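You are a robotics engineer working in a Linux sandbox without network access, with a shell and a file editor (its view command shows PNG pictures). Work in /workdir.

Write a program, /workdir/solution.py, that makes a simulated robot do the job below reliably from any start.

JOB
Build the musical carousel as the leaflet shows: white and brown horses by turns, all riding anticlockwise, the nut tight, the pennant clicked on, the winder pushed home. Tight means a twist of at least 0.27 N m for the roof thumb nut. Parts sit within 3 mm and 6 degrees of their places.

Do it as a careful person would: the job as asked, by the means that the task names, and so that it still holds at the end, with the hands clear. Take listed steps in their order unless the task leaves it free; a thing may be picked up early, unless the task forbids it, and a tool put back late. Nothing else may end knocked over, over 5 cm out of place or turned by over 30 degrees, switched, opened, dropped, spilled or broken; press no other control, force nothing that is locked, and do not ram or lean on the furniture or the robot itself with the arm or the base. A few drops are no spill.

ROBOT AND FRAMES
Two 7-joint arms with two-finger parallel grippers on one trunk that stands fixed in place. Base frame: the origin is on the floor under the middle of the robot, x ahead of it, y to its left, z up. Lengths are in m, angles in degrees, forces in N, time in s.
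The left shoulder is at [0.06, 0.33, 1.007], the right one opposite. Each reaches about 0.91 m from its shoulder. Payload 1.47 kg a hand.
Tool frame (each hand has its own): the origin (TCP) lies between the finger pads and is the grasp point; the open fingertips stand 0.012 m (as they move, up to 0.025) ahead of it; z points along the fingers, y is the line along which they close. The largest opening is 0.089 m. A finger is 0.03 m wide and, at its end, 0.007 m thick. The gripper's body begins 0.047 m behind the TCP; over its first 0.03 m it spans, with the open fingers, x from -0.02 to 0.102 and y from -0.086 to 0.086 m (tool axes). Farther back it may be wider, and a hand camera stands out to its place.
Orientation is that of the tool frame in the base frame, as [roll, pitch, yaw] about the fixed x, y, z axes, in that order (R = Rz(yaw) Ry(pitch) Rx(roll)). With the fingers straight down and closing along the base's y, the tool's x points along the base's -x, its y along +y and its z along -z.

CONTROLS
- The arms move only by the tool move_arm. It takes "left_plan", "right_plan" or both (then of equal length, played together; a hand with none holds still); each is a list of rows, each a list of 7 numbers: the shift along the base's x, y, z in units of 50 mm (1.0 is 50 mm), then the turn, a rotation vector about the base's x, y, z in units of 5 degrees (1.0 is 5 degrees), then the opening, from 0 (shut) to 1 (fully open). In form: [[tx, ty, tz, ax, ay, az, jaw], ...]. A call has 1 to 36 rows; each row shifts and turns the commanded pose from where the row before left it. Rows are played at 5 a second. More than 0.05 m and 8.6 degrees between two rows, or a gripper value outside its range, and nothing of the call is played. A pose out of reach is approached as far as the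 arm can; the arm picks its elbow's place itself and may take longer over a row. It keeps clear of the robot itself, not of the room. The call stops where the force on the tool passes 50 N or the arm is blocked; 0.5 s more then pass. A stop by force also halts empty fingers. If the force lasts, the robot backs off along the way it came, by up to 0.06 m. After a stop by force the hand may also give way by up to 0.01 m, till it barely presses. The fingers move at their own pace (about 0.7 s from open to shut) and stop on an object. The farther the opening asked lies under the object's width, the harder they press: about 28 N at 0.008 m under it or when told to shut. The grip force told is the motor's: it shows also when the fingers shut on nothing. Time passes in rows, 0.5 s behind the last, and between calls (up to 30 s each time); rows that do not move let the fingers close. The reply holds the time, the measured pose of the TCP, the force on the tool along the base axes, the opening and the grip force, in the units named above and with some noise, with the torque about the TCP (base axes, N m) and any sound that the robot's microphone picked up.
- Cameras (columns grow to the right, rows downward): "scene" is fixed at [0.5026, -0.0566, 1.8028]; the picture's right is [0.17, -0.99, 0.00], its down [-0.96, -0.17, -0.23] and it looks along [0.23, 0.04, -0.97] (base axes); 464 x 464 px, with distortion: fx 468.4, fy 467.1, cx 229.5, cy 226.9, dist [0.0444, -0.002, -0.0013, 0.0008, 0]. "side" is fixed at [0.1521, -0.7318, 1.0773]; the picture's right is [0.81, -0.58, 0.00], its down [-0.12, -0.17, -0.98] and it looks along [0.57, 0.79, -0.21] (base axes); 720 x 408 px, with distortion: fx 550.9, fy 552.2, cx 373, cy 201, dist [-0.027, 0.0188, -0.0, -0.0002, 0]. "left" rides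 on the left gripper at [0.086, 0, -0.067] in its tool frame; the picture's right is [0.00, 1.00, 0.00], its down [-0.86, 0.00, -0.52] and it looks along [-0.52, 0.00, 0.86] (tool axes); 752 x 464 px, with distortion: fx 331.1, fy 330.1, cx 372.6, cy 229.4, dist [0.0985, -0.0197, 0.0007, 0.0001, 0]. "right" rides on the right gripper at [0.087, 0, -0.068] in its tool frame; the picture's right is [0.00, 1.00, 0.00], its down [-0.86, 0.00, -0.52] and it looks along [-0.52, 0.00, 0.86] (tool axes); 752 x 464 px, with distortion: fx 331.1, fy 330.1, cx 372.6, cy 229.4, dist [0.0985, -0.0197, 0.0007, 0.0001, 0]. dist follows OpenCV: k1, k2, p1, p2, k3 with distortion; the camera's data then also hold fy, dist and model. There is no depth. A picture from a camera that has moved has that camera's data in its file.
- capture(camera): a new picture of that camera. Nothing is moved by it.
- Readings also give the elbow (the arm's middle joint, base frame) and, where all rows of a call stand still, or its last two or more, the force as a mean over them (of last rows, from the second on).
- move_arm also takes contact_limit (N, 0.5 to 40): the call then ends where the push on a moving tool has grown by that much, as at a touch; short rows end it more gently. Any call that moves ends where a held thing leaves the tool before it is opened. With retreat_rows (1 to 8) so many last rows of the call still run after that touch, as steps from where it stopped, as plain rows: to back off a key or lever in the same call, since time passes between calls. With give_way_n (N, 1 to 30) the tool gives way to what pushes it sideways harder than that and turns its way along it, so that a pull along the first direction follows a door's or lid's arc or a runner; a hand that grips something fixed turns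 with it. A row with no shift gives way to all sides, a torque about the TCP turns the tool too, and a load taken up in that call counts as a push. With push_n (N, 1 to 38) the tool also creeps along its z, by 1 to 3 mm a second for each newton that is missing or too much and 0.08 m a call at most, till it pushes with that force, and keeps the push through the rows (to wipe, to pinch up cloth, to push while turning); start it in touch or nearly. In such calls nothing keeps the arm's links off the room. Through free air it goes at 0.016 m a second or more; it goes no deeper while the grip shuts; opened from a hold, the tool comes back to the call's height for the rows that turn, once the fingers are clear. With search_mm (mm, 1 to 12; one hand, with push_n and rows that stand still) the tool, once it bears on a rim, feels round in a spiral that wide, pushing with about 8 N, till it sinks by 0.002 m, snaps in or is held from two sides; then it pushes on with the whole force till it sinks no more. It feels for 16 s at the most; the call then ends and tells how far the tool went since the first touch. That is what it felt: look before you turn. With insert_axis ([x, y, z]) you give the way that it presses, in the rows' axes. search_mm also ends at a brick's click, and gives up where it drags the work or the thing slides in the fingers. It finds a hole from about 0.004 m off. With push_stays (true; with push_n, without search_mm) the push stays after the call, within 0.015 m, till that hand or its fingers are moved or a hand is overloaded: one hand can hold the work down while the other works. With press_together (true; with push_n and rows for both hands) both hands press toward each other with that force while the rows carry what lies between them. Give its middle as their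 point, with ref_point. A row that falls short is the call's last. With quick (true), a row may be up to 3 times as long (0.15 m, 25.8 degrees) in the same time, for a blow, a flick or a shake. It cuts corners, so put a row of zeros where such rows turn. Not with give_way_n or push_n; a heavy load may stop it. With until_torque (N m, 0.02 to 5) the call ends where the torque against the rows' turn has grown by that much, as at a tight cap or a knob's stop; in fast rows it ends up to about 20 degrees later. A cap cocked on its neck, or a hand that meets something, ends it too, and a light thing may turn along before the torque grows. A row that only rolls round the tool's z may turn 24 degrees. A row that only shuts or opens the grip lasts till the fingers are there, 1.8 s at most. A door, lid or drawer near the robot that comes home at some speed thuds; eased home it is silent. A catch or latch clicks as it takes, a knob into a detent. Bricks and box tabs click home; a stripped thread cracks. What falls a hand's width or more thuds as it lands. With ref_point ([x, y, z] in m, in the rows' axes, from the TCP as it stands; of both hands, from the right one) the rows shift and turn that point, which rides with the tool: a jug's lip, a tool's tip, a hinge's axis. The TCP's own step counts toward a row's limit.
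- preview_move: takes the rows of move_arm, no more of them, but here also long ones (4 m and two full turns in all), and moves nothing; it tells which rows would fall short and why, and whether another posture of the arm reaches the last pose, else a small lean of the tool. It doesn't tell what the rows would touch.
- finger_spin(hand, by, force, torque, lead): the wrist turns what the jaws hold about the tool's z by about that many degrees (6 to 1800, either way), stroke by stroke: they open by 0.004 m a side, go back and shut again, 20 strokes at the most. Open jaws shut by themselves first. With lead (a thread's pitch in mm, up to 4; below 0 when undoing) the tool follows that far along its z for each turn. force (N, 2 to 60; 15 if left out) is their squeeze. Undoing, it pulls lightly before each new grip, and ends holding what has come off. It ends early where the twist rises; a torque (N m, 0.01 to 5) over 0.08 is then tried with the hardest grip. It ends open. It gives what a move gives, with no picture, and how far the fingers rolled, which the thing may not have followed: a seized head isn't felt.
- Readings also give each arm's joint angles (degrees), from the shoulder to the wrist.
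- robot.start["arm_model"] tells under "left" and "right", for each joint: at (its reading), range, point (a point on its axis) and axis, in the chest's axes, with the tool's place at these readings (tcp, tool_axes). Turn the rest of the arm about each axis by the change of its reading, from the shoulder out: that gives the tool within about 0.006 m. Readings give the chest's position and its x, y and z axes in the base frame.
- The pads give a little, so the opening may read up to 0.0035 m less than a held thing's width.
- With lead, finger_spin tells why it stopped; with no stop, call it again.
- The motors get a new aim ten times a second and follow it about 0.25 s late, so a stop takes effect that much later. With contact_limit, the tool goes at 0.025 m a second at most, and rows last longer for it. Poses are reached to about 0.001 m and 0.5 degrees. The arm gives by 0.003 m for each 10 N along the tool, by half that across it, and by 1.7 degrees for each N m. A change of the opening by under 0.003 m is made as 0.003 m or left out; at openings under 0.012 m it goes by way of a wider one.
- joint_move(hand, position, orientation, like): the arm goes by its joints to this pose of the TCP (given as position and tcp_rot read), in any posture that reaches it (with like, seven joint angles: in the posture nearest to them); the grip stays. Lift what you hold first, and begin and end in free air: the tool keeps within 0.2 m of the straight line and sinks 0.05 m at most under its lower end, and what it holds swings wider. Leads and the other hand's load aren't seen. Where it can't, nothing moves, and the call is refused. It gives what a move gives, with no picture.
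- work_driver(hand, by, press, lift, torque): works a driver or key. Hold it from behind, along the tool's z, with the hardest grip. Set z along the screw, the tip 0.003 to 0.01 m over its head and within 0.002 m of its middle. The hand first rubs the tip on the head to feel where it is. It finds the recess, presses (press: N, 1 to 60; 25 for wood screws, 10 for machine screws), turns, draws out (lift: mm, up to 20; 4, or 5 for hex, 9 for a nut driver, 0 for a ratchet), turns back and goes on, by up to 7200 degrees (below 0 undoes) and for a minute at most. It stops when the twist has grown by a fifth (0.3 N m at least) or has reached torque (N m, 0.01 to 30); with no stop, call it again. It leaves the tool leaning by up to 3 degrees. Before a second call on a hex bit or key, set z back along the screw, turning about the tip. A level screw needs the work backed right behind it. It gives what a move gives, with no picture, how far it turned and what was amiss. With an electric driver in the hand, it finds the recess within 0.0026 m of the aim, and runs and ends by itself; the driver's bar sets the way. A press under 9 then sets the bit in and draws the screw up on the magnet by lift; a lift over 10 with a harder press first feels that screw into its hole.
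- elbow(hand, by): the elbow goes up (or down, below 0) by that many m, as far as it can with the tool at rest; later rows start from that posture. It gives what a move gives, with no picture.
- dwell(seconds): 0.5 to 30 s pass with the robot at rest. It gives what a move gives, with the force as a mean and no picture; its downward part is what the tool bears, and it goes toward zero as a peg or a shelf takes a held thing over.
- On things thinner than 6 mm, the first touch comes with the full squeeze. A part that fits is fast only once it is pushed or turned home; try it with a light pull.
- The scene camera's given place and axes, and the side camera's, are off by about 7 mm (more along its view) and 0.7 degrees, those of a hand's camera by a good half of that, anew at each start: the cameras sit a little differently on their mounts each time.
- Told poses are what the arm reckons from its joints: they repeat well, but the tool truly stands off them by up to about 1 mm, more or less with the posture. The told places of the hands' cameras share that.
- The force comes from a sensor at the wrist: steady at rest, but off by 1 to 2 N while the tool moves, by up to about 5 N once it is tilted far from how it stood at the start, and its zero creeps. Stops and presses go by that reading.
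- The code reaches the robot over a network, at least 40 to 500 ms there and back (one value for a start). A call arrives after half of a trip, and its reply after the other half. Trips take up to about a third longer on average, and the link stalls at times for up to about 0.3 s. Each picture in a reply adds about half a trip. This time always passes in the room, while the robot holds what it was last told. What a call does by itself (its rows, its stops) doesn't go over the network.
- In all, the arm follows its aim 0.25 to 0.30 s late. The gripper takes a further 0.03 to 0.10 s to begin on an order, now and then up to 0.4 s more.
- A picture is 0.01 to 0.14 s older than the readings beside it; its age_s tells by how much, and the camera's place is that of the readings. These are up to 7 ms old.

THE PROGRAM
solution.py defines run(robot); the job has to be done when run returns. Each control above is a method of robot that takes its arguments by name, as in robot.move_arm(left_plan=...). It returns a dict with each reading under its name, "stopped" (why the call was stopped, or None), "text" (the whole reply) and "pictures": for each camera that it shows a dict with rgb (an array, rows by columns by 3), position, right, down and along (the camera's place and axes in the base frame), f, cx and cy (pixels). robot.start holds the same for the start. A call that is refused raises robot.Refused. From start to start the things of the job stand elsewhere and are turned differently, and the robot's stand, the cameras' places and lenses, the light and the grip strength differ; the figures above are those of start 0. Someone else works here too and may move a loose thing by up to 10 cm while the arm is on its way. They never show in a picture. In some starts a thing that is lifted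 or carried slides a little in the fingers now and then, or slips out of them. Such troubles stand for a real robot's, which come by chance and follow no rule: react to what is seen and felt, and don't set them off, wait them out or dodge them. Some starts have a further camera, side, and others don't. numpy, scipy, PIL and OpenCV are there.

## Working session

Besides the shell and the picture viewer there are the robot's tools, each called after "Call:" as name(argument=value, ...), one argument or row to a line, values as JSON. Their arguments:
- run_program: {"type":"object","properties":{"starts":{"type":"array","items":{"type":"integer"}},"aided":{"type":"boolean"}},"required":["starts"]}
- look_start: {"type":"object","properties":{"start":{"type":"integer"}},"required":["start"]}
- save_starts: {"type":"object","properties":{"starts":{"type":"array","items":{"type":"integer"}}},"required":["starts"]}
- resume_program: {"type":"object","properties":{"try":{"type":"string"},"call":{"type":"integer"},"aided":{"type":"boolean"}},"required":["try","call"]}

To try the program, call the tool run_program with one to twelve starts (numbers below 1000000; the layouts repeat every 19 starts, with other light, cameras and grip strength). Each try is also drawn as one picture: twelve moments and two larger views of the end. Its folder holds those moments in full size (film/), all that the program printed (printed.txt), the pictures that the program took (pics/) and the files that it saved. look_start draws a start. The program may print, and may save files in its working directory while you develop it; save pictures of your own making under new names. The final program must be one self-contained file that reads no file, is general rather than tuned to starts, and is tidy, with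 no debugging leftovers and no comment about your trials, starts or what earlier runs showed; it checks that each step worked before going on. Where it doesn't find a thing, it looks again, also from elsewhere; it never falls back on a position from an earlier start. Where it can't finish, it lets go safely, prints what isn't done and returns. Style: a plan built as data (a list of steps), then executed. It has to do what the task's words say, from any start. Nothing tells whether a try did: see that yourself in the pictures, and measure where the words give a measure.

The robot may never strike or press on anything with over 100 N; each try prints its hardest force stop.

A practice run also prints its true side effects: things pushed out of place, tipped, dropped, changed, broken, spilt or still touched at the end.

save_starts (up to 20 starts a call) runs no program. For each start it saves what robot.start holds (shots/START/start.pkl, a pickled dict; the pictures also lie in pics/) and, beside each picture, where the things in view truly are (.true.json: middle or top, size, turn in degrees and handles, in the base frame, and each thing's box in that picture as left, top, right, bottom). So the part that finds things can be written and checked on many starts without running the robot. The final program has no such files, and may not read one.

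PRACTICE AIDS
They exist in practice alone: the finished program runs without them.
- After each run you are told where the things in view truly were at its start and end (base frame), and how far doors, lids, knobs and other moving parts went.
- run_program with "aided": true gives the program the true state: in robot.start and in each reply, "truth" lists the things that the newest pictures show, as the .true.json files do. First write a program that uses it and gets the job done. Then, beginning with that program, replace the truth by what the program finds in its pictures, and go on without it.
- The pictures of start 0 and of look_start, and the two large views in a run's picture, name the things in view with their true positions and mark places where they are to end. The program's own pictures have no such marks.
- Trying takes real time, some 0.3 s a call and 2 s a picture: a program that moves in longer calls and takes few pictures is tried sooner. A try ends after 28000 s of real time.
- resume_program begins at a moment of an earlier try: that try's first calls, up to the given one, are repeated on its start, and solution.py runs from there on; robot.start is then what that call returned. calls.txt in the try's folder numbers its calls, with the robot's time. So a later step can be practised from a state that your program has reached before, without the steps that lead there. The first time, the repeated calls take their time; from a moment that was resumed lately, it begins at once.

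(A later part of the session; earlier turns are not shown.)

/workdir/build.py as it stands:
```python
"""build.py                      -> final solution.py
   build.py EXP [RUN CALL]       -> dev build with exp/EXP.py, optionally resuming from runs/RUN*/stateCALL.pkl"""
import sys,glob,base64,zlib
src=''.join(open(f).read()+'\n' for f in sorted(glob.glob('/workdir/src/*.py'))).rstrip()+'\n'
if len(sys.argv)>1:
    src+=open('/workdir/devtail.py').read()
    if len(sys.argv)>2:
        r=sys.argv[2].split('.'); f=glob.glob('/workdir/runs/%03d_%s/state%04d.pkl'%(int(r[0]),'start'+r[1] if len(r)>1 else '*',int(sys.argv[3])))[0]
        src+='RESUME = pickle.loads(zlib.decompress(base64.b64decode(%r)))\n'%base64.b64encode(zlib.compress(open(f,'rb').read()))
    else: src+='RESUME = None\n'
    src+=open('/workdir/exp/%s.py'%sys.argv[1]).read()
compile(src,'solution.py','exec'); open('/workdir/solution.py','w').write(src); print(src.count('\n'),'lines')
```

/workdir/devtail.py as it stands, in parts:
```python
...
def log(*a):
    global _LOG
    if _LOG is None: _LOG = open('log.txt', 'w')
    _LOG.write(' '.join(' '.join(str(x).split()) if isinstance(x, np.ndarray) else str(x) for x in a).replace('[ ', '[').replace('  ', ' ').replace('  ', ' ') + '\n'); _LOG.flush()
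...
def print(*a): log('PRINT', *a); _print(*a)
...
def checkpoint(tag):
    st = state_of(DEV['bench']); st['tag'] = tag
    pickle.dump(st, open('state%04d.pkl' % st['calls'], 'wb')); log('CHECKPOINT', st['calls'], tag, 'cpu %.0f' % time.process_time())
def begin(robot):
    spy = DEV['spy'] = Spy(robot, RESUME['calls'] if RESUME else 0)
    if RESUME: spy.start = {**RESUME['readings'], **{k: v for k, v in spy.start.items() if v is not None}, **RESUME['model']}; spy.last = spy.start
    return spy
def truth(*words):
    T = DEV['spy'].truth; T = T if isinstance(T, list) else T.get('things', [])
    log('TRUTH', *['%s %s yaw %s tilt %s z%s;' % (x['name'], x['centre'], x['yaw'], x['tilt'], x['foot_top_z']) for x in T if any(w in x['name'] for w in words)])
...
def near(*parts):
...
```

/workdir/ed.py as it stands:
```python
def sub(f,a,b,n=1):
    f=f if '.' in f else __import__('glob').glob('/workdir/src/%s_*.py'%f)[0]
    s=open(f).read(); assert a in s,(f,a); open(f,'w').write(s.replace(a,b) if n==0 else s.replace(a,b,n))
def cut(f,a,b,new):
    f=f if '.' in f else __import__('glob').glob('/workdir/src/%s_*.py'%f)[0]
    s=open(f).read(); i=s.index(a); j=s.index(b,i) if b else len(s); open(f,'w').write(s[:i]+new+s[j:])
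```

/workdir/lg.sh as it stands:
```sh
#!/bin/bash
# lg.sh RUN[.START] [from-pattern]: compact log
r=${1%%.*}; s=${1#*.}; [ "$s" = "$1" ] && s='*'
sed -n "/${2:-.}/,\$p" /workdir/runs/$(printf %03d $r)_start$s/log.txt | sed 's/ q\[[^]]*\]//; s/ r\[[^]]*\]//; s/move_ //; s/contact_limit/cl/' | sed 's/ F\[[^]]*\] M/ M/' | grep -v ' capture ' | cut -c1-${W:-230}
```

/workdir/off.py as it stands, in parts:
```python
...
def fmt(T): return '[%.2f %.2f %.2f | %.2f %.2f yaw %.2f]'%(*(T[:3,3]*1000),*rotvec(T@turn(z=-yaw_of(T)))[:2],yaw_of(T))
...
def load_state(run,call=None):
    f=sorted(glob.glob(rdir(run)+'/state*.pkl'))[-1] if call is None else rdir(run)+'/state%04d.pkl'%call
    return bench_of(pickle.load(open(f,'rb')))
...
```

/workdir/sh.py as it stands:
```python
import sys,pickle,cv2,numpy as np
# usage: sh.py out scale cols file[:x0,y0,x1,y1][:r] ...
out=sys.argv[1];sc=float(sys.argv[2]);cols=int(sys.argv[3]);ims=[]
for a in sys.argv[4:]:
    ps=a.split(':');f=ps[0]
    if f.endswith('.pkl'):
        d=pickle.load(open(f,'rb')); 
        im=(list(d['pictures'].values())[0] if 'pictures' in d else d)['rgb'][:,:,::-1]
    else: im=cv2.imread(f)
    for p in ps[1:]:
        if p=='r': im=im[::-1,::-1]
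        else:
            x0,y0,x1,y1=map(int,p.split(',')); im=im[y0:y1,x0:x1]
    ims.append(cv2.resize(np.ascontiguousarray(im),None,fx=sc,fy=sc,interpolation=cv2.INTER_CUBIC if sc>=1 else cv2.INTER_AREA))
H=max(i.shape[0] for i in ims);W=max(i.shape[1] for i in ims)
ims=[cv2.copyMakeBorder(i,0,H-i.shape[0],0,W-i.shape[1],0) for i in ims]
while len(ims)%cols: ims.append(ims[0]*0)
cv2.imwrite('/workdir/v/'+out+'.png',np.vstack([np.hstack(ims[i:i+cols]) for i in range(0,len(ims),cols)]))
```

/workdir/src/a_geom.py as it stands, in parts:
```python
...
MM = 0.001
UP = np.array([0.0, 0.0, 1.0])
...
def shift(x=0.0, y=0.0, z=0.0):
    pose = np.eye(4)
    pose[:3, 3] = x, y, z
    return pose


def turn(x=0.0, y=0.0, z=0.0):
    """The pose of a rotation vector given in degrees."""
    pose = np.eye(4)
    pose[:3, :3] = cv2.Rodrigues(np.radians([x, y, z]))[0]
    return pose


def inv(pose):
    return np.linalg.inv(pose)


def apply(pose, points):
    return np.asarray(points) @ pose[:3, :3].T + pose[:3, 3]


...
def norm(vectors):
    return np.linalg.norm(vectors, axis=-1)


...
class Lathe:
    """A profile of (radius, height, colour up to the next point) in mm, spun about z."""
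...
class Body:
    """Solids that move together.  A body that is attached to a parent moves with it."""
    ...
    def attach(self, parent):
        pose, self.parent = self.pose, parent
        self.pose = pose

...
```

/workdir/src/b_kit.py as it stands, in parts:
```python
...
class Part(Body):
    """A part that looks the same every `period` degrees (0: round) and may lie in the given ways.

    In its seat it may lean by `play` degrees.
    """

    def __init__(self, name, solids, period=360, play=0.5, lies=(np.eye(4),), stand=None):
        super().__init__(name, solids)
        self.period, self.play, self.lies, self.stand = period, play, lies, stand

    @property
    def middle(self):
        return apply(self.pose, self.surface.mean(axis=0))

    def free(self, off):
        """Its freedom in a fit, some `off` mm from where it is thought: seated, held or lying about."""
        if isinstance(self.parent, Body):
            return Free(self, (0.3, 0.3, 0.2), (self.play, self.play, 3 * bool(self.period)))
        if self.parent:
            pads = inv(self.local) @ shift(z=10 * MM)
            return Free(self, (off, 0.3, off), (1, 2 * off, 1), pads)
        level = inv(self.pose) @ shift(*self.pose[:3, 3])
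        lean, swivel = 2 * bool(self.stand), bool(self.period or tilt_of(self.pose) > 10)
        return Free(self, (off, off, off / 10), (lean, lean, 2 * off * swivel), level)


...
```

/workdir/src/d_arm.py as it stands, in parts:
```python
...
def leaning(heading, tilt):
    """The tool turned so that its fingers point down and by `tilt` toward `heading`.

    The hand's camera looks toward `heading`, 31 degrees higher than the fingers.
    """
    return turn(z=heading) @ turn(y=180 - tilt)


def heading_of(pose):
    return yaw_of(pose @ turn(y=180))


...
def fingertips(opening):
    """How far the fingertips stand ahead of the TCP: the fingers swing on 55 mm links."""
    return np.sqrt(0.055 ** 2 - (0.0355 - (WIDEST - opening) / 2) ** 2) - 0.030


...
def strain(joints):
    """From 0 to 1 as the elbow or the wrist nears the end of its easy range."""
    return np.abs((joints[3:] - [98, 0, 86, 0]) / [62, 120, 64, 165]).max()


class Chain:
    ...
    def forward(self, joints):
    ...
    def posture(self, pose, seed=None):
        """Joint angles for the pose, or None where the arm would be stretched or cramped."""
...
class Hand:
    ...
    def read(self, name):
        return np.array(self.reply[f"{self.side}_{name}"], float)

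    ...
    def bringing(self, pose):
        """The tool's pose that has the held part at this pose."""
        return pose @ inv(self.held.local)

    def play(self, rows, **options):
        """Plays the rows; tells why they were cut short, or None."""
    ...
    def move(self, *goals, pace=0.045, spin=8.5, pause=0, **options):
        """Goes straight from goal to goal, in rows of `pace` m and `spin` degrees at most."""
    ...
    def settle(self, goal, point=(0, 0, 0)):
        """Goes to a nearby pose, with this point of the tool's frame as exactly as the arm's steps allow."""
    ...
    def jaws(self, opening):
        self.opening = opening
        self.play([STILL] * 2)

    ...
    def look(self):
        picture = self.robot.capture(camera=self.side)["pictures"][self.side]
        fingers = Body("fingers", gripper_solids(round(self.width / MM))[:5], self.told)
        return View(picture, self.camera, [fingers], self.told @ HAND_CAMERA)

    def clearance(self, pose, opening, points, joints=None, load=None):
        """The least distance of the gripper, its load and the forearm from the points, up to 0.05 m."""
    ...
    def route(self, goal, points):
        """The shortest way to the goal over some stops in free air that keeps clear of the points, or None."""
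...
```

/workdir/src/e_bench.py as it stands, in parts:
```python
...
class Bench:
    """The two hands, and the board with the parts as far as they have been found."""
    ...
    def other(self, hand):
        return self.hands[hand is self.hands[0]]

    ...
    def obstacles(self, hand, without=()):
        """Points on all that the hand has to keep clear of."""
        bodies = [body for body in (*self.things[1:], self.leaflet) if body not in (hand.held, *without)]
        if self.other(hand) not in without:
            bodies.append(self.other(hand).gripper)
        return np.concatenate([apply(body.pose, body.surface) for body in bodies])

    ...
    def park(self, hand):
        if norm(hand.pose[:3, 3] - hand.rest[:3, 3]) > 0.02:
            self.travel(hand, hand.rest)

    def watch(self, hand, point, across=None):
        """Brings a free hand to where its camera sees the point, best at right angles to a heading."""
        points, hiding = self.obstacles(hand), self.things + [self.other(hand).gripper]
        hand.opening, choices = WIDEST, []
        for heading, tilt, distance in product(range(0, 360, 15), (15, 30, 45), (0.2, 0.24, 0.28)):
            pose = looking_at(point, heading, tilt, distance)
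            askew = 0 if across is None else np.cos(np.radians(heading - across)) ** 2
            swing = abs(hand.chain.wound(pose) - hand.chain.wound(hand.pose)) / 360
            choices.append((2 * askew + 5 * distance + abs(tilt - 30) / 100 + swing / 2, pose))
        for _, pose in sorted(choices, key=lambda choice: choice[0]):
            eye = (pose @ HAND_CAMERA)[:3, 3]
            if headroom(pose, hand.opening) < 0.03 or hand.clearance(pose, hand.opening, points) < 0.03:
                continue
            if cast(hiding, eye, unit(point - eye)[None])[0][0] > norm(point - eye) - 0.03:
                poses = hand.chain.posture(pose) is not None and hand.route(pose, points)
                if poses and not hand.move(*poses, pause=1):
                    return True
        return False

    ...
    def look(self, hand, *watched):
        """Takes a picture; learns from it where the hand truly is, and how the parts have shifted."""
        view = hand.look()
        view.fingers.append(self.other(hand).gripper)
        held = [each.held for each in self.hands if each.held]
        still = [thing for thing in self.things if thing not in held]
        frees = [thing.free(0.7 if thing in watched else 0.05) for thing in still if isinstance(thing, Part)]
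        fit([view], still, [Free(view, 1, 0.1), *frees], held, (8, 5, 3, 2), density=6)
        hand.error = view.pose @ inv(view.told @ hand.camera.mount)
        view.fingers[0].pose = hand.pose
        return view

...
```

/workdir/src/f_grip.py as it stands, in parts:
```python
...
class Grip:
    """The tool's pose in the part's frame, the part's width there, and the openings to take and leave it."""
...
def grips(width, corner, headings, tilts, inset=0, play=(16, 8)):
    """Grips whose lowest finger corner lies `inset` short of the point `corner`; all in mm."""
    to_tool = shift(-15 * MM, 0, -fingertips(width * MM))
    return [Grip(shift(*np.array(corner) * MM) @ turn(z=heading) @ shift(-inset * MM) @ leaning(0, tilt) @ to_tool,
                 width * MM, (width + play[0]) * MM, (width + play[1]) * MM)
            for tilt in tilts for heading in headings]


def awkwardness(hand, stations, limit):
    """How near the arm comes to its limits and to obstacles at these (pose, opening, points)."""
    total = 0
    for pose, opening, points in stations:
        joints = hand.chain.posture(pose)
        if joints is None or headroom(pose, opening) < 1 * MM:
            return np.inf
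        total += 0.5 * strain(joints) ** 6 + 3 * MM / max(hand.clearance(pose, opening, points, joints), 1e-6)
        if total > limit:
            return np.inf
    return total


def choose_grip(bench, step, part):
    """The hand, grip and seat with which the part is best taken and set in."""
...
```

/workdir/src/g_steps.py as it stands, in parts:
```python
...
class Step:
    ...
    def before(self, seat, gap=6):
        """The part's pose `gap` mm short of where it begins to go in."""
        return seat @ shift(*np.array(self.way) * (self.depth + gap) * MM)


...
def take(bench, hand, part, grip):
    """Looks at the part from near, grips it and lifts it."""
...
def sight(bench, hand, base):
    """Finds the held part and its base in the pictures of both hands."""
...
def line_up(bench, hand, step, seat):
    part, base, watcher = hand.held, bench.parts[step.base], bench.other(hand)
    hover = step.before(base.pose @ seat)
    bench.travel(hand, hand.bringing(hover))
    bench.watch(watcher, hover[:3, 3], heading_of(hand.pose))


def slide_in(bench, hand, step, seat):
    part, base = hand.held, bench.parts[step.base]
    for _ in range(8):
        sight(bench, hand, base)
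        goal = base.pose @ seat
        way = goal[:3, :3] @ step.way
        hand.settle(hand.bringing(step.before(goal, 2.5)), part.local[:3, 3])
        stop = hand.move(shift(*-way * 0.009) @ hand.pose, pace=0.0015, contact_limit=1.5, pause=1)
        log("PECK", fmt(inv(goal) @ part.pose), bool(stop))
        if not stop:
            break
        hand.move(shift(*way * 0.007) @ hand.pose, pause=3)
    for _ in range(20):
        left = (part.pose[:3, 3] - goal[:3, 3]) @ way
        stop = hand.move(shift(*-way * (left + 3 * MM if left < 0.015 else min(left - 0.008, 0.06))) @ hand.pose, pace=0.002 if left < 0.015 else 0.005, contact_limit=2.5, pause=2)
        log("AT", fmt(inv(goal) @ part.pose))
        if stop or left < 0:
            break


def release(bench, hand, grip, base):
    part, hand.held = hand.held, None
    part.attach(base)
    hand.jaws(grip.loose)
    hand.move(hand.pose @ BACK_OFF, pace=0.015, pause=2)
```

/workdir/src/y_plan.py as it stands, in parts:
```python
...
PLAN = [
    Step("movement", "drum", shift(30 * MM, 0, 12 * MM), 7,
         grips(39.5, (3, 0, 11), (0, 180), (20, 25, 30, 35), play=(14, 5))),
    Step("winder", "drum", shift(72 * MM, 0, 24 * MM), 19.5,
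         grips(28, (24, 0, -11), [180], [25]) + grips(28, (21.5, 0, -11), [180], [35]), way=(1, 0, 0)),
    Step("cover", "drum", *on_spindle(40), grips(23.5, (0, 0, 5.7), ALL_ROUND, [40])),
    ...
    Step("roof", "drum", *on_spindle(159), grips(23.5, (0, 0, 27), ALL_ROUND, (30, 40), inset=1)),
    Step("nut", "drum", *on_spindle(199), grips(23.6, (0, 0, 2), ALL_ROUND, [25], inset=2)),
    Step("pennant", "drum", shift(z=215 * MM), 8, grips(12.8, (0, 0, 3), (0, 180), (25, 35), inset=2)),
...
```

View /workdir/v/a.png

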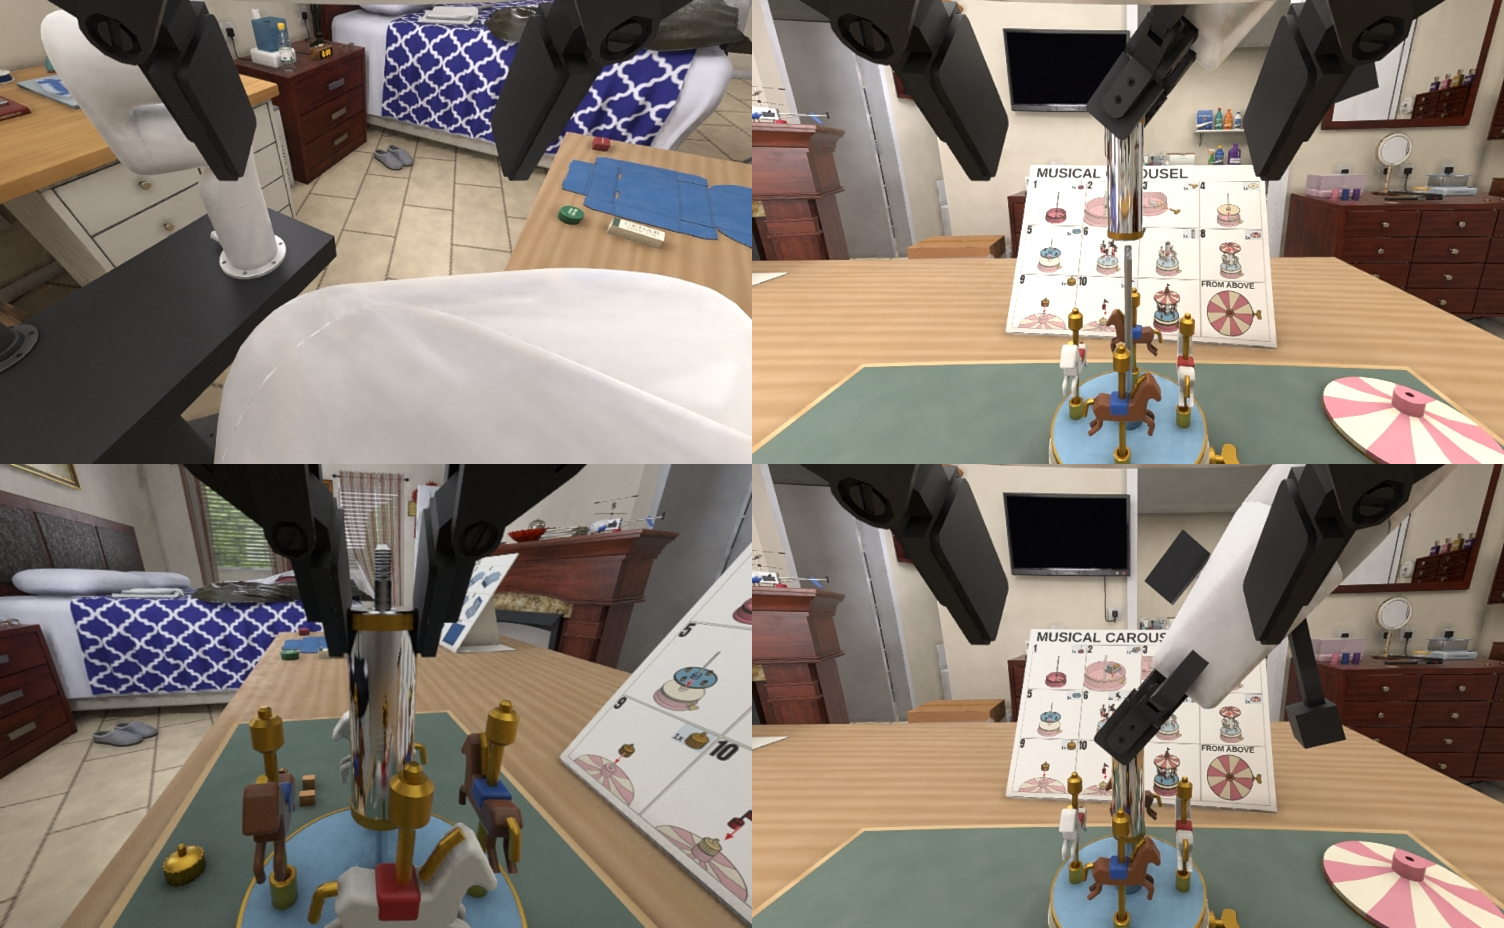

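```bash
cd /workdir; python - <<'E'
from ed import *
sub('d','''    @property
    def load(self):''','''    @property
    def forearm(self):
        elbow, _, wrist = self.chain.forward(self.read("joint angles"))[1][3:6]
        length, pose = norm(wrist - elbow) / MM, shift(*elbow)
        pose[:3, :3] = Rotation.align_vectors(wrist - elbow, UP)[0].as_matrix()
        profile = [(0, -60, HIDDEN), (60, -40, HIDDEN), (60, length + 40, HIDDEN), (0, length + 60)]
        return Body("forearm", [Lathe(profile)], pose, spacing=0.02)

    @property
    def load(self):''')
sub('e','bodies.append(self.other(hand).gripper)','bodies += [self.other(hand).gripper, self.other(hand).forearm]')
sub('e','view.fingers.append(self.other(hand).gripper)','view.fingers += [self.other(hand).gripper, self.other(hand).forearm]')
sub('e','''                poses = hand.chain.posture(pose) is not None and hand.route(pose, points)
''','''                joints = hand.chain.posture(pose)
                if joints is None or hand.clearance(pose, hand.opening, points, joints) < 0.02:
                    continue
                poses = hand.route(pose, points)
''')
sub('g',"        if stop or left < 0:","        if stop and left < 0.015 or left < 0:")
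E
python - <<'E'
import os;os.chdir('/workdir')
import sys;sys.path.insert(0,'.')
from off import *
b=load_state(17,232); h=b.hands[1]
T,P,A=h.chain.forward(h.read('joint angles')); print(P, h.read('elbow')); print(apply(inv(T),P)*1000)
E
cat > exp/m4.py <<'E'
@guarded
def run(robot):
    b = Bench(begin(robot))
    for st in PLAN[8:11]:
        p = b.parts[st.part]; base = b.parts[st.base]; key = st.part.split()[-1]
        h, g, seat = choose_grip(b, st, p); local = inv(base.pose) @ seat
        take(b, h, p, g)
        line_up(b, h, st, local); checkpoint('lined')
        if key == 'nut': break
        slide_in(b, h, st, local)
        if norm((inv(base.pose @ local) @ p.pose)[:3, 3]) > 0.006: b.look(h); b.look(b.other(h)); near(p); return
        release(b, h, g, base); p.local = local
        b.look(h); b.look(b.other(h)); near(p, base); checkpoint('placed')
    sight(b, h, base); near(p); goal = base.pose @ local
    h.settle(h.bringing(st.before(goal, 2.5)), p.local[:3, 3]); checkpoint('settled')
    h.move(shift(z=-0.014) @ h.pose, pace=0.001, contact_limit=2, pause=1)
    log("AT", fmt(inv(goal) @ p.pose)); b.look(h); b.look(b.other(h)); near(p); checkpoint('on')
E
python build.py m4 17 222
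```

```text
[[ 0.06 -0.33  1.01]
 [ 0.06 -0.33  1.01]
 [ 0.21 -0.23  1.24]
 [ 0.25 -0.23  1.21]
 [ 0.6  -0.17  1.24]
 [ 0.6  -0.17  1.24]
 [ 0.68 -0.11  1.18]] [ 0.25 -0.23  1.21]
[[ 360.51  574.87 -226.97]
 [ 360.51  574.87 -226.97]
 [ 117.08  445.38 -326.15]
 [ 130.25  401.33 -300.94]
 [  11.95   75.11 -246.74]
 [  11.95   75.11 -246.74]
 [  -0.04    0.06 -149.8 ]]
1420 lines
```

Call:
resume_program(
  try="017_start0",
  call=222,
  aided=true,
)

```text
start 0: the program ran to its end; ended at 680 s after 64 calls; force stops 0; side effects: mc horse2 on the floor; mc finial is still touched; picture: runs/018_start0/film.png
truly, at the start (base frame, m): carousel drum middle [0.704, -0.012, 0.854], turned -91.0 degrees; music movement middle [0.582, 0.157, 0.762], turned -91.0 degrees; drum cover middle [0.779, 0.268, 0.756], turned -91.0 degrees; carousel platform middle [0.62, 0.274, 0.758], turned -91.0 degrees; white carousel horse middle [0.573, -0.146, 0.797], turned -91.0 degrees; brown carousel horse middle [0.572, -0.236, 0.797], turned -91.0 degrees; white carousel horse middle [0.57, -0.326, 0.797], turned -91.0 degrees; brown carousel horse middle [0.637, -0.192, 0.797], turned -91.0 degrees; mirror column middle [0.634, -0.295, 0.792], turned -91.0 degrees; carousel roof middle [0.759, -0.287, 0.769], turned -91.0 degrees; carousel winder middle [0.657, 0.155, 0.764], turned -91.0 degrees; roof thumb nut middle [0.576, 0.082, 0.761], turned -91.0 degrees; carousel pennant middle [0.573, -0.055, 0.768], turned -91.0 degrees; carousel project board middle [0.704, -0.011, 0.751], turned -91.0 degrees
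truly, at the end (base frame, m): carousel drum middle [0.7, -0.01, 0.854], turned -93.0 degrees; drum cover middle [0.7, -0.009, 0.796], turned -92.0 degrees; carousel platform middle [0.7, -0.008, 0.813], turned -94.0 degrees; white carousel horse middle [0.574, -0.147, 0.797], turned -91.0 degrees; brown carousel horse middle [0.572, -0.237, 0.797], turned -91.0 degrees; white carousel horse middle [-0.165, -1.116, 0.006], turned 158.0 degrees; brown carousel horse middle [0.743, -0.01, 0.856], turned 87.0 degrees; mirror column middle [0.7, -0.009, 0.865], turned -104.0 degrees; carousel roof middle [0.7, -0.009, 0.928], turned -93.0 degrees; carousel winder middle [0.697, -0.082, 0.773], turned -93.0 degrees; roof thumb nut middle [0.7, -0.009, 0.967], turned -90.0 degrees; carousel pennant middle [0.573, -0.055, 0.768], turned -91.0 degrees; carousel project board middle [0.704, -0.011, 0.751], turned -91.0 degrees; carousel leaflet middle [1.025, -0.029, 0.873], turned -96.0 degrees
```

```bash
cd /workdir && ./lg.sh 18 | sed 's/ T\[[^]]*\]//' | grep -v '^ #.* g[0-9]*$'; tail -7 runs/018*/log.txt | cut -c1-200
```

```text
  | right hand out of reach, approached as far as the arm can: row 36 (row 36: joint 7 at its end (1 is at the shoulder); short by 0.004 m and 6.0 degrees)
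  | right hand out of reach, approached as far as the arm can: row 1 (row 1: joint 7 at its end (1 is at the shoulder); short by 0.006 m and 8.0 degrees)
TAKE column [0.00 0.00 0.00 | 0.00 0.00 yaw 0.00] err [0.00 0.00 -0.00 | -0.00 -0.00 yaw -0.00] 0.0
CHECKPOINT 236 lined cpu 5
SIGHT [-1.21 0.82 1.31 | 0.49 0.74 yaw -0.00] base [0.74 -0.11 -0.00 | 0.00 0.00 yaw 0.06] [0.8, 0.91, 0.73, 0.91]
PECK [0.33 -0.12 132.19 | -0.13 0.02 yaw 0.04] False
AT [-0.03 -0.38 72.38 | -0.23 0.03 yaw 0.04]
AT [-0.13 -0.40 12.59 | -0.13 0.02 yaw 0.04]
 #243 r n10 {'cl': 2.5} t592 p[699.4 -14.8 918.8] F[0. 0.3 0.2] w26.1 g24 STOP stopped in row 8 (right hand): touch
AT [-0.13 -0.39 0.69 | -0.13 0.02 yaw 0.04]
TRUE column [0.7, -0.009, 0.865] off [0.07 0.5 0.22] yaw -104.0 believed 0.1 tilt 0 [0.822, 0.908]
TRUE drum [0.7, -0.011, 0.854] off [-0.17 -0.46 -0.33] yaw -93.0 believed -93.4 tilt 0 [0.749, 0.96]
CHECKPOINT 247 placed cpu 7
TAKE roof [0.30 0.03 0.01 | 0.00 0.00 yaw -0.04] err [0.14 -0.49 0.60 | 0.00 -0.12 yaw -0.01] 0.67
CHECKPOINT 256 lined cpu 12
SIGHT [0.37 -0.28 -0.36 | -0.25 -0.13 yaw 0.20] base [-0.20 -0.29 0.00 | 0.00 0.00 yaw 0.04] [0.46, 0.0, 0.0, 0.82]
PECK [-0.51 -0.51 45.01 | -0.36 -0.11 yaw 0.21] False
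AT [-0.11 -0.17 8.61 | -0.36 -0.11 yaw 0.21]
 #262 r n8 {'cl': 2.5} t632 p[698.5 -15.4 963.4] F[0.5 0.3 0.3] w23.8 g24 STOP stopped in row 7 (right hand): touch
AT [0.19 -0.04 -0.49 | -0.36 -0.11 yaw 0.21]
TRUE roof [0.7, -0.009, 0.928] off [0.09 -0.05 0.29] yaw -93.0 believed 87.0 tilt 0 [0.908, 0.948]
TRUE drum [0.7, -0.011, 0.854] off [0.1 -0.68 -0.33] yaw -93.0 believed -93.3 tilt 0 [0.749, 0.96]
CHECKPOINT 266 placed cpu 14
TAKE nut [-0.30 0.20 -0.01 | 0.00 0.00 yaw 0.00] err [0.79 -0.46 -0.23 | -0.09 0.06 yaw -0.07] 0.87
CHECKPOINT 276 lined cpu 22
SIGHT [-0.56 0.28 0.31 | 0.31 0.70 yaw 0.01] base [-0.22 0.41 0.00 | 0.00 0.00 yaw -0.04] [0.79, 0.84, 0.59, 0.75]
TRUE nut [0.7, -0.009, 0.977] off [-0.59 0.2 -0.19] yaw -91.0 believed -0.2 tilt 0 [0.965, 0.989]
CHECKPOINT 283 settled cpu 23
 #284 r n16 {'cl': 2} t679 p[701.7 -9.8 986.8] F[0.5 0.1 0.4] w24.2 g23 STOP stopped in row 8 (right hand): touch
AT [0.10 -0.08 7.70 | 0.10 0.15 yaw 0.33]
TRUE nut [0.7, -0.009, 0.967] off [-0.67 -0.23 -0.38] yaw -90.0 believed 0.3 tilt 0 [0.955, 0.979]
CHECKPOINT 286 on cpu 24
CHECKPOINT 283 settled cpu 23
 #284 move_ r n16 {'contact_limit': 2} t679 p[701.7 -9.8 986.8] r[179.9 25.5 150.2] F[0.5 0.1 0.4] T[-0.03 -0.01 0.03] w24.2 g23 q[ 48 46 -28 58 -2 66 -120] STOP stopped in row 8 (right hand): touch
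AT [0.10 -0.08 7.70 | 0.10 0.15 yaw 0.33]
 #285 capture right
 #286 capture left
TRUE nut [0.7, -0.009, 0.967] off [-0.67 -0.23 -0.38] yaw -90.0 believed 0.3 tilt 0 [0.955, 0.979]
CHECKPOINT 286 on cpu 24
```

```bash
cd /workdir && paste runs/017_start0/calls.txt runs/018_start0/calls.txt | sed -n '40p;68p;90p;121p;133p;142,150p;157p;171p;194p;222p' | cut -c1-150; head -3 runs/018*/log.txt | cut -c1-220; grep -B6 'CHECKPOINT 222' runs/017*/log.txt | grep move | cut -c1-220; ls runs/018*/film
```

```text
40 117.9 s move_arm	40 117.9 s move_arm
68 195.5 s capture	68 195.5 s capture
90 243.4 s move_arm	90 243.4 s move_arm
121 309.8 s capture	121 309.8 s capture
133 348.9 s move_arm	133 348.9 s move_arm
142 358.4 s capture	142 358.4 s capture
143 367.4 s move_arm	143 367.4 s move_arm
144 368.6 s move_arm	144 368.6 s move_arm
145 372.4 s move_arm	145 372.4 s move_arm
146 372.4 s capture	146 372.4 s capture
147 374.1 s move_arm	147 374.1 s move_arm
148 376.2 s move_arm	148 376.2 s move_arm
149 377.2 s move_arm	149 377.2 s move_arm
150 378.2 s move_arm	150 378.2 s move_arm
157 399.7 s move_arm	157 393.1 s move_arm
171 414.6 s capture	171 408.1 s capture
194 462.8 s capture	194 452.9 s capture
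222 539.1 s capture	222 534.3 s capture
 #223 move_ l n20 t542 p[547.5 289.3 828.3] r[-161.4 25.7 -15.2] F[0.6 -0.1 0. ] M[0.83 -0.09 -0.17] T[0.02 0.09 0.01] w88.9 g0 q[15 32 -2 97 -19 77 2]
 #224 move_ r n36 t551 p[508.5 -604.1 886.2] r[156. 28.7 90.3] F[-1. -0.4 0.1] T[0.07 -0.12 0.08] w49.5 g0 q[57 48 -83 134 88 26 176]
  | right hand out of reach, approached as far as the arm can: row 36 (row 36: joint 7 at its end (1 is at the shoulder); short by 0.004 m and 6.0 degrees)
 #220 move_ r n6 t538 p[637.5 18.8 939.8] r[179.7 39.1 126.3] F[-1.1 -0.6 0.3] T[0.09 -0.12 0.11] w19.5 g0 q[49 48 -10 59 -32 79 -77]
00_310s.png
01_327s.png
02_348s.png
03_389s.png
04_413s.png
05_441s.png
06_472s.png
07_514s.png
08_542s.png
09_608s.png
10_651s.png
11_680s.png
```

View /workdir/runs/018_start0/film.png

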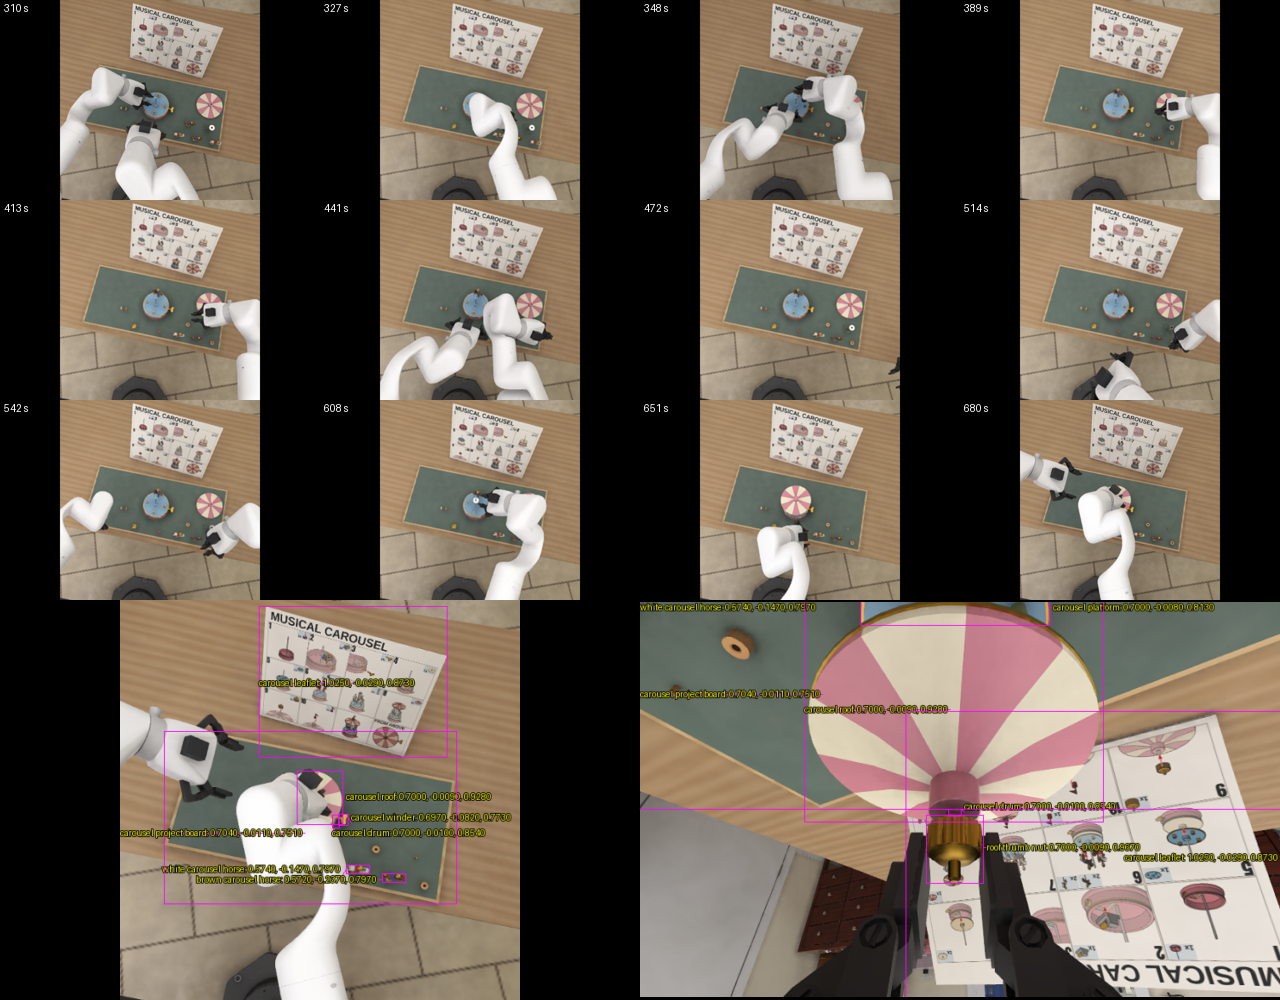

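```bash
cd /workdir; paste runs/017_start0/calls.txt runs/018_start0/calls.txt | sed -n '150,158p' | cut -c1-150; grep -E '^ *#15[0-6] ' runs/017*/log.txt | cut -c1-220; python sh.py a 2.2 2 runs/018_start0/film/03_389s.png:230,150,464,350 runs/018_start0/film/04_413s.png:230,150,464,350
```

```text
150 378.2 s move_arm	150 378.2 s move_arm
151 379.2 s move_arm	151 379.2 s move_arm
152 380.2 s move_arm	152 380.2 s move_arm
153 381.6 s move_arm	153 381.6 s move_arm
154 383.0 s move_arm	154 383.0 s move_arm
155 392.4 s move_arm	155 385.8 s move_arm
156 395.6 s move_arm	156 389.0 s move_arm
157 399.7 s move_arm	157 393.1 s move_arm
158 399.7 s capture	158 393.2 s capture
 #150 move_ r n2 t378 p[570.7 -339.4 853.7] r[174.4 43.1 -114.6] F[0. 0. -0.3] T[0.02 -0.02 -0.01] w27.7 g0 q[-4 20 -14 118 59 61 57]
 #151 move_ r n2 t379 p[570.7 -338.1 853.6] r[174.4 43.1 -114.6] F[0.3 0. -0.3] T[0.02 0. 0.02] w27.7 g0 q[-4 20 -14 119 59 60 57]
 #152 move_ r n2 t380 p[570.7 -339.4 852.4] r[174.4 43.1 -114.7] F[0.2 0. -0.4] T[0.03 0. 0.02] w27.7 g0 q[-4 20 -14 118 59 61 56]
 #153 move_ r n2 t382 p[569.6 -339.6 852.6] r[174.4 43.1 -114.7] F[0.1 0. -0.2] M[0.08 0.11 -0.3 ] T[0.05 0. 0.01] w12.1 g20 q[-4 20 -14 119 59 61 56]
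 #154 move_ r n4 t383 p[570.1 -338.7 878.3] r[174.4 43.1 -114.7] F[0.2 0.2 -0.7] T[0.03 -0.01 0.01] w12.1 g21 q[-3 17 -14 118 56 62 60]
 #155 move_ r n36 t392 p[539.7 -75.8 992.1] r[-178.1 38.3 135. ] F[-0.4 -0.4 0. ] T[0.05 -0.04 0.04] w12.1 g21 q[23 13 22 104 -46 73 -72]
 #156 move_ r n13 t396 p[701.3 39.1 931. ] r[-177.8 37.8 157.5] F[-0.4 -0.4 -0.2] M[0.06 -0.04 -0.21] T[0.04 -0.06 0.07] w12.1 g20 q[28 48 18 64 -55 64 -95]
```

View /workdir/v/a.png

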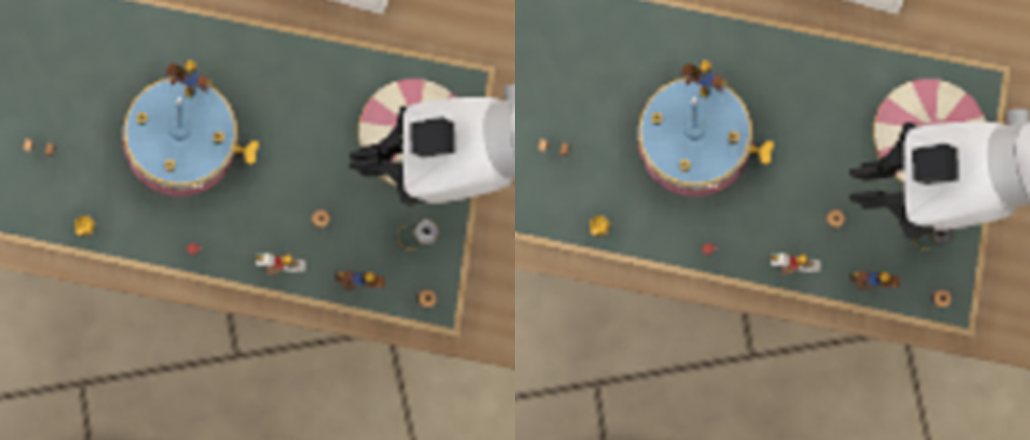

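```bash
cd /workdir && python - <<'E'
from ed import *
cut('f','    to_tool = shift(-15','def awkwardness','''    return [Grip(shift(*np.array(corner) * MM) @ turn(z=heading) @ shift(-np.sign(tilt) * inset * MM)
                 @ leaning(0, tilt) @ shift(-np.sign(tilt) * 15 * MM, 0, -fingertips(width * MM)),
                 width * MM, (width + play[0]) * MM, (width + play[1]) * MM)
            for tilt in tilts for heading in headings]


''')
sub('y','ALL_ROUND, [25], inset=2','ALL_ROUND, [-25], inset=6')
E
cat > t9.py <<'E'
from off import *
b=load_state(18,266); st=PLAN[10]; d=b.parts['drum']
for tilt in (-20,-25,-30):
  for dx,dy in ((0,0),(0.014,0.03),(0.014,-0.01)):
    for h in b.hands:
        gs=grips(23.6,(0,0,2),range(0,360,5),[tilt],inset=6); seat=shift(dx,dy,0.007)@d.pose@st.seat
        ok=sorted(round(heading_of(seat@g.tool)%360) for g in gs if (j:=h.chain.posture(seat@g.tool)) is not None and strain(j)<0.9)
        print(tilt,dx,dy,h.side,ok[0],ok[-1],len(ok)*5)
E
python t9.py
cat > exp/m5.py <<'E'
@guarded
def run(robot):
    b = Bench(begin(robot))
    st = PLAN[10]; p = b.parts[st.part]; base = b.parts[st.base]
    h, g, seat = choose_grip(b, st, p); local = inv(base.pose) @ seat
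    take(b, h, p, g)
    line_up(b, h, st, local)
    sight(b, h, base); near(p); goal = base.pose @ local
    h.settle(h.bringing(st.before(goal, 2.5)), p.local[:3, 3])
    h.move(shift(z=-0.014) @ h.pose, pace=0.001, contact_limit=2, pause=1)
    log("AT", fmt(inv(goal) @ p.pose)); b.park(b.other(h)); checkpoint('on')
    axis = shift(*p.pose[:3, 3]); p.attach(base); h.held = None
    def arc(sense):
        poses = []
        while len(poses) < 25:
            pose = axis @ turn(z=sense * 7.9 * (len(poses) + 1)) @ inv(axis) @ h.pose
            j = h.chain.posture(pose)
            if j is None or strain(j) > 0.88: break
            poses.append(pose)
        return poses
    for i in range(4):
        h.move(*arc(-1), pause=2, until_torque=0.15)
        h.jaws(g.loose); b.look(h); truth('nut', 'l roof', 'l drum')
        h.move(*arc(1), pause=1)
        h.jaws(0)
    checkpoint('four')
E
python build.py m5 18 266
```

```text
-20 0 0 left 97 207 115
-20 0 0 right 147 267 125
-20 0.014 0.03 left 97 212 120
-20 0.014 0.03 right 167 252 90
-20 0.014 -0.01 left 112 197 90
-20 0.014 -0.01 right 152 262 115
-25 0 0 left 92 217 130
-25 0 0 right 142 272 135
-25 0.014 0.03 left 92 217 130
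-25 0.014 0.03 right 157 262 110
-25 0.014 -0.01 left 97 207 115
-25 0.014 -0.01 right 142 267 130
-30 0 0 left 87 217 135
-30 0 0 right 137 277 145
-30 0.014 0.03 left 87 222 140
-30 0.014 0.03 right 152 267 120
-30 0.014 -0.01 left 92 212 125
-30 0.014 -0.01 right 142 272 135
1429 lines
```

Call:
resume_program(
  try="018_start0",
  call=266,
  aided=true,
)

```text
start 0: the program ran to its end; ended at 717 s after 35 calls; force stops 0; side effects: mc horse2 on the floor; mc finial is still touched; picture: runs/019_start0/film.png
truly, at the start (base frame, m): carousel drum middle [0.704, -0.012, 0.854], turned -91.0 degrees; music movement middle [0.582, 0.157, 0.762], turned -91.0 degrees; drum cover middle [0.779, 0.268, 0.756], turned -91.0 degrees; carousel platform middle [0.62, 0.274, 0.758], turned -91.0 degrees; white carousel horse middle [0.573, -0.146, 0.797], turned -91.0 degrees; brown carousel horse middle [0.572, -0.236, 0.797], turned -91.0 degrees; white carousel horse middle [0.57, -0.326, 0.797], turned -91.0 degrees; brown carousel horse middle [0.637, -0.192, 0.797], turned -91.0 degrees; mirror column middle [0.634, -0.295, 0.792], turned -91.0 degrees; carousel roof middle [0.759, -0.287, 0.769], turned -91.0 degrees; carousel winder middle [0.657, 0.155, 0.764], turned -91.0 degrees; roof thumb nut middle [0.576, 0.082, 0.761], turned -91.0 degrees; carousel pennant middle [0.573, -0.055, 0.768], turned -91.0 degrees; carousel project board middle [0.704, -0.011, 0.751], turned -91.0 degrees
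truly, at the end (base frame, m): carousel drum middle [0.701, -0.014, 0.855], turned -97.0 degrees; drum cover middle [0.701, -0.013, 0.797], turned -97.0 degrees; carousel platform middle [0.701, -0.013, 0.813], turned -98.0 degrees; white carousel horse middle [0.574, -0.147, 0.797], turned -91.0 degrees; brown carousel horse middle [0.572, -0.237, 0.797], turned -91.0 degrees; brown carousel horse middle [0.747, -0.017, 0.857], turned 82.0 degrees; mirror column middle [0.701, -0.013, 0.865], turned -108.0 degrees; carousel roof middle [0.701, -0.012, 0.928], turned -98.0 degrees; carousel winder middle [0.692, -0.086, 0.773], turned -97.0 degrees; roof thumb nut middle [0.701, -0.012, 0.967], turned -99.0 degrees; carousel pennant middle [0.573, -0.055, 0.768], turned -91.0 degrees; carousel project board middle [0.704, -0.011, 0.751], turned -91.0 degrees; carousel leaflet middle [1.025, -0.029, 0.873], turned -96.0 degrees
```

```bash
cd /workdir && sed -n '/SIGHT/,$p' runs/019*/log.txt | grep -v capture | sed 's/ F\[[^]]*\] M/ M/; s/carousel //g' | cut -c1-260; tail -3 runs/019*/log.txt | cut -c1-100
```

```text
SIGHT [0.03 -0.19 0.79 | 1.93 -0.33 yaw -0.02] base [0.18 0.08 -0.02 | 0.00 0.00 yaw 0.36] [0.73, 0.83, 0.0, 0.73]
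TRUE nut [0.7, -0.009, 0.978] off [-0.07 -0.45 -1.19] yaw -50.0 believed 39.9 tilt 0 [0.966, 0.99]
 #279 move_ l n2 t667 p[697.6 -6.3 991.5] r[179.6 -26.8 -59.2] F[0.3 -0.3 -0.1] T[0.06 0.04 0. ] w23.8 g27 q[23 35 2 73 18 52 -44]
 #280 move_ l n16 {'contact_limit': 2} t669 p[697.8 -6.7 985.6] r[179.8 -26.7 -59.3] F[-1. -0.7 0.4] T[0.16 -0.02 -0.01] w23.8 g28 q[23 35 2 74 18 51 -45] STOP stopped in row 8 (left hand): touch
AT [0.07 -0.06 8.44 | 0.19 0.08 yaw 0.24]
 #281 move_ r n18 t674 p[500.6 -480.8 1030. ] r[179.9 0.1 -60.2] M[-0.3 -0.6 -0.03] T[0.03 -0.04 0. ] w88.5 g0 q[ 68 29 -102 108 29 80 19]
CHECKPOINT 281 on cpu 5
 #282 move_ l n6 {'until_torque': 0.15} t675 p[699.6 -6.4 985.6] r[179.6 -27. -90.8] M[-0.52 -0.46 -0.35] T[0.07 0.01 -0.04] w23.8 g28 q[15 50 11 47 18 75 -73]
 #283 move_ l n2 t676 p[699.8 -6.2 985.9] r[179.6 -27. -90.8] M[0.05 -0.42 -0.04] T[0.07 0.02 -0.03] w31.6 g0 q[15 50 11 47 18 75 -73]
TRUTH drum [0.7, -0.011, 0.854] yaw -92.0 tilt 0 z[0.749, 0.96]; roof [0.7, -0.009, 0.928] yaw -93.0 tilt 0 z[0.908, 0.948]; roof thumb nut [0.7, -0.009, 0.967] yaw -79.0 tilt 0 z[0.955, 0.979];
 #285 move_ l n17 t681 p[696.5 -11.2 986.1] r[179.6 -26.8 35.4] F[0.5 -0.4 0.1] T[0.07 0.08 0.05] w31.6 g0 q[50 51 -31 50 0 72 67]
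 #286 move_ l n2 t682 p[696.5 -11.4 985.8] r[179.6 -26.8 35.4] M[1. -1.03 0.09] T[0.07 0.09 0.05] w24.2 g28 q[50 51 -31 50 0 72 67]
 #287 move_ l n18 {'until_torque': 0.15} t687 p[700.5 -7.2 985.8] r[179.7 -26.6 -90.8] M[0.93 1.39 0.17] T[0.12 -0.05 -0.02] w24.2 g28 q[15 50 12 46 16 75 -72]
 #288 move_ l n2 t688 p[699.3 -7.4 985.8] r[179.8 -27.1 -90.8] M[0.58 0.1 -0.16] T[0.05 0.03 -0.02] w32.0 g0 q[15 49 12 48 17 74 -72]
TRUTH drum [0.701, -0.011, 0.854] yaw -93.0 tilt 0 z[0.749, 0.96]; roof [0.7, -0.01, 0.928] yaw -94.0 tilt 0 z[0.908, 0.948]; roof thumb nut [0.701, -0.01, 0.967] yaw 155.0 tilt 0 z[0.955, 0.979];
 #290 move_ l n17 t693 p[699.1 -12.3 986.7] r[179.6 -27. 35.5] F[0.6 -0.5 0.3] T[0.07 0.08 0.06] w32.0 g0 q[50 52 -32 48 0 73 67]
 #291 move_ l n2 t694 p[698.9 -11.6 985.3] r[179.7 -27. 35.5] M[-0.16 0.46 0.29] T[0.15 0.1 0.08] w24.2 g28 q[50 52 -32 48 0 73 67]
 #292 move_ l n18 {'until_torque': 0.15} t698 p[700.1 -8.4 985.2] r[180. -27. -91.1] M[1.01 -1.38 0.12] T[0.03 0.02 -0.03] w24.2 g28 q[15 50 12 47 17 74 -73]
 #293 move_ l n2 t699 p[699.5 -8.1 986.1] r[180. -27. -91.1] M[0.55 -0.72 -0.19] T[0.07 0.04 -0.04] w32.0 g0 q[15 50 12 48 17 74 -73]
TRUTH drum [0.701, -0.013, 0.854] yaw -96.0 tilt 0 z[0.749, 0.96]; roof [0.701, -0.012, 0.928] yaw -96.0 tilt 0 z[0.908, 0.948]; roof thumb nut [0.701, -0.012, 0.967] yaw 28.0 tilt 0 z[0.955, 0.979];
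 #295 move_ l n17 t704 p[699.1 -14.7 986.1] r[179.9 -27.1 35.4] F[0.5 -0.7 0.1] T[0.11 0.07 0.07] w32.0 g0 q[50 54 -33 45 1 74 66]
 #296 move_ l n2 t705 p[699. -14.3 986. ] r[-180. -27.1 35.4] M[-0.18 0.07 0.24] T[0.14 0.08 0.09] w23.8 g28 q[50 54 -33 46 1 74 66]
 #297 move_ l n18 {'until_torque': 0.15} t710 p[699.7 -8.9 986.4] r[-179.9 -26.9 -91.2] M[2.07 -1.47 0.45] T[0.02 -0.1 -0.01] w23.8 g28 q[15 50 13 47 16 74 -72]
 #298 move_ l n2 t711 p[699.6 -8.5 985.8] r[180. -26.9 -91.3] M[0.84 -0.86 0.03] T[0.07 0.03 -0.02] w31.6 g0 q[14 50 13 48 16 74 -72]
TRUTH drum [0.701, -0.014, 0.854] yaw -97.0 tilt 0 z[0.749, 0.96]; roof [0.701, -0.013, 0.928] yaw -98.0 tilt 0 z[0.908, 0.948]; roof thumb nut [0.701, -0.013, 0.966] yaw -99.0 tilt 0 z[0.954, 0.978];
 #300 move_ l n17 t715 p[697.9 -13. 985.8] r[179.6 -26.9 35.5] F[0.6 -0.7 0.2] T[0.1 0.09 0.07] w31.6 g0 q[50 52 -32 48 0 73 67]
 #301 move_ l n2 t716 p[697.9 -13.5 986.1] r[179.5 -26.9 35.5] M[1.61 -1.86 0.58] T[0.05 0.06 0.05] w23.0 g28 q[50 52 -32 48 0 73 67]
CHECKPOINT 301 four cpu 7
 #300 move_ l n17 t715 p[697.9 -13. 985.8] r[179.6 -26.9 35.5] F[0.6 -0.7 0.2] T[0.1 0.09 0.07] w31.
 #301 move_ l n2 t716 p[697.9 -13.5 986.1] r[179.5 -26.9 35.5] F[1.9 -2.3 1. ] M[1.61 -1.86 0.58] T[
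CHECKPOINT 301 four cpu 7
```

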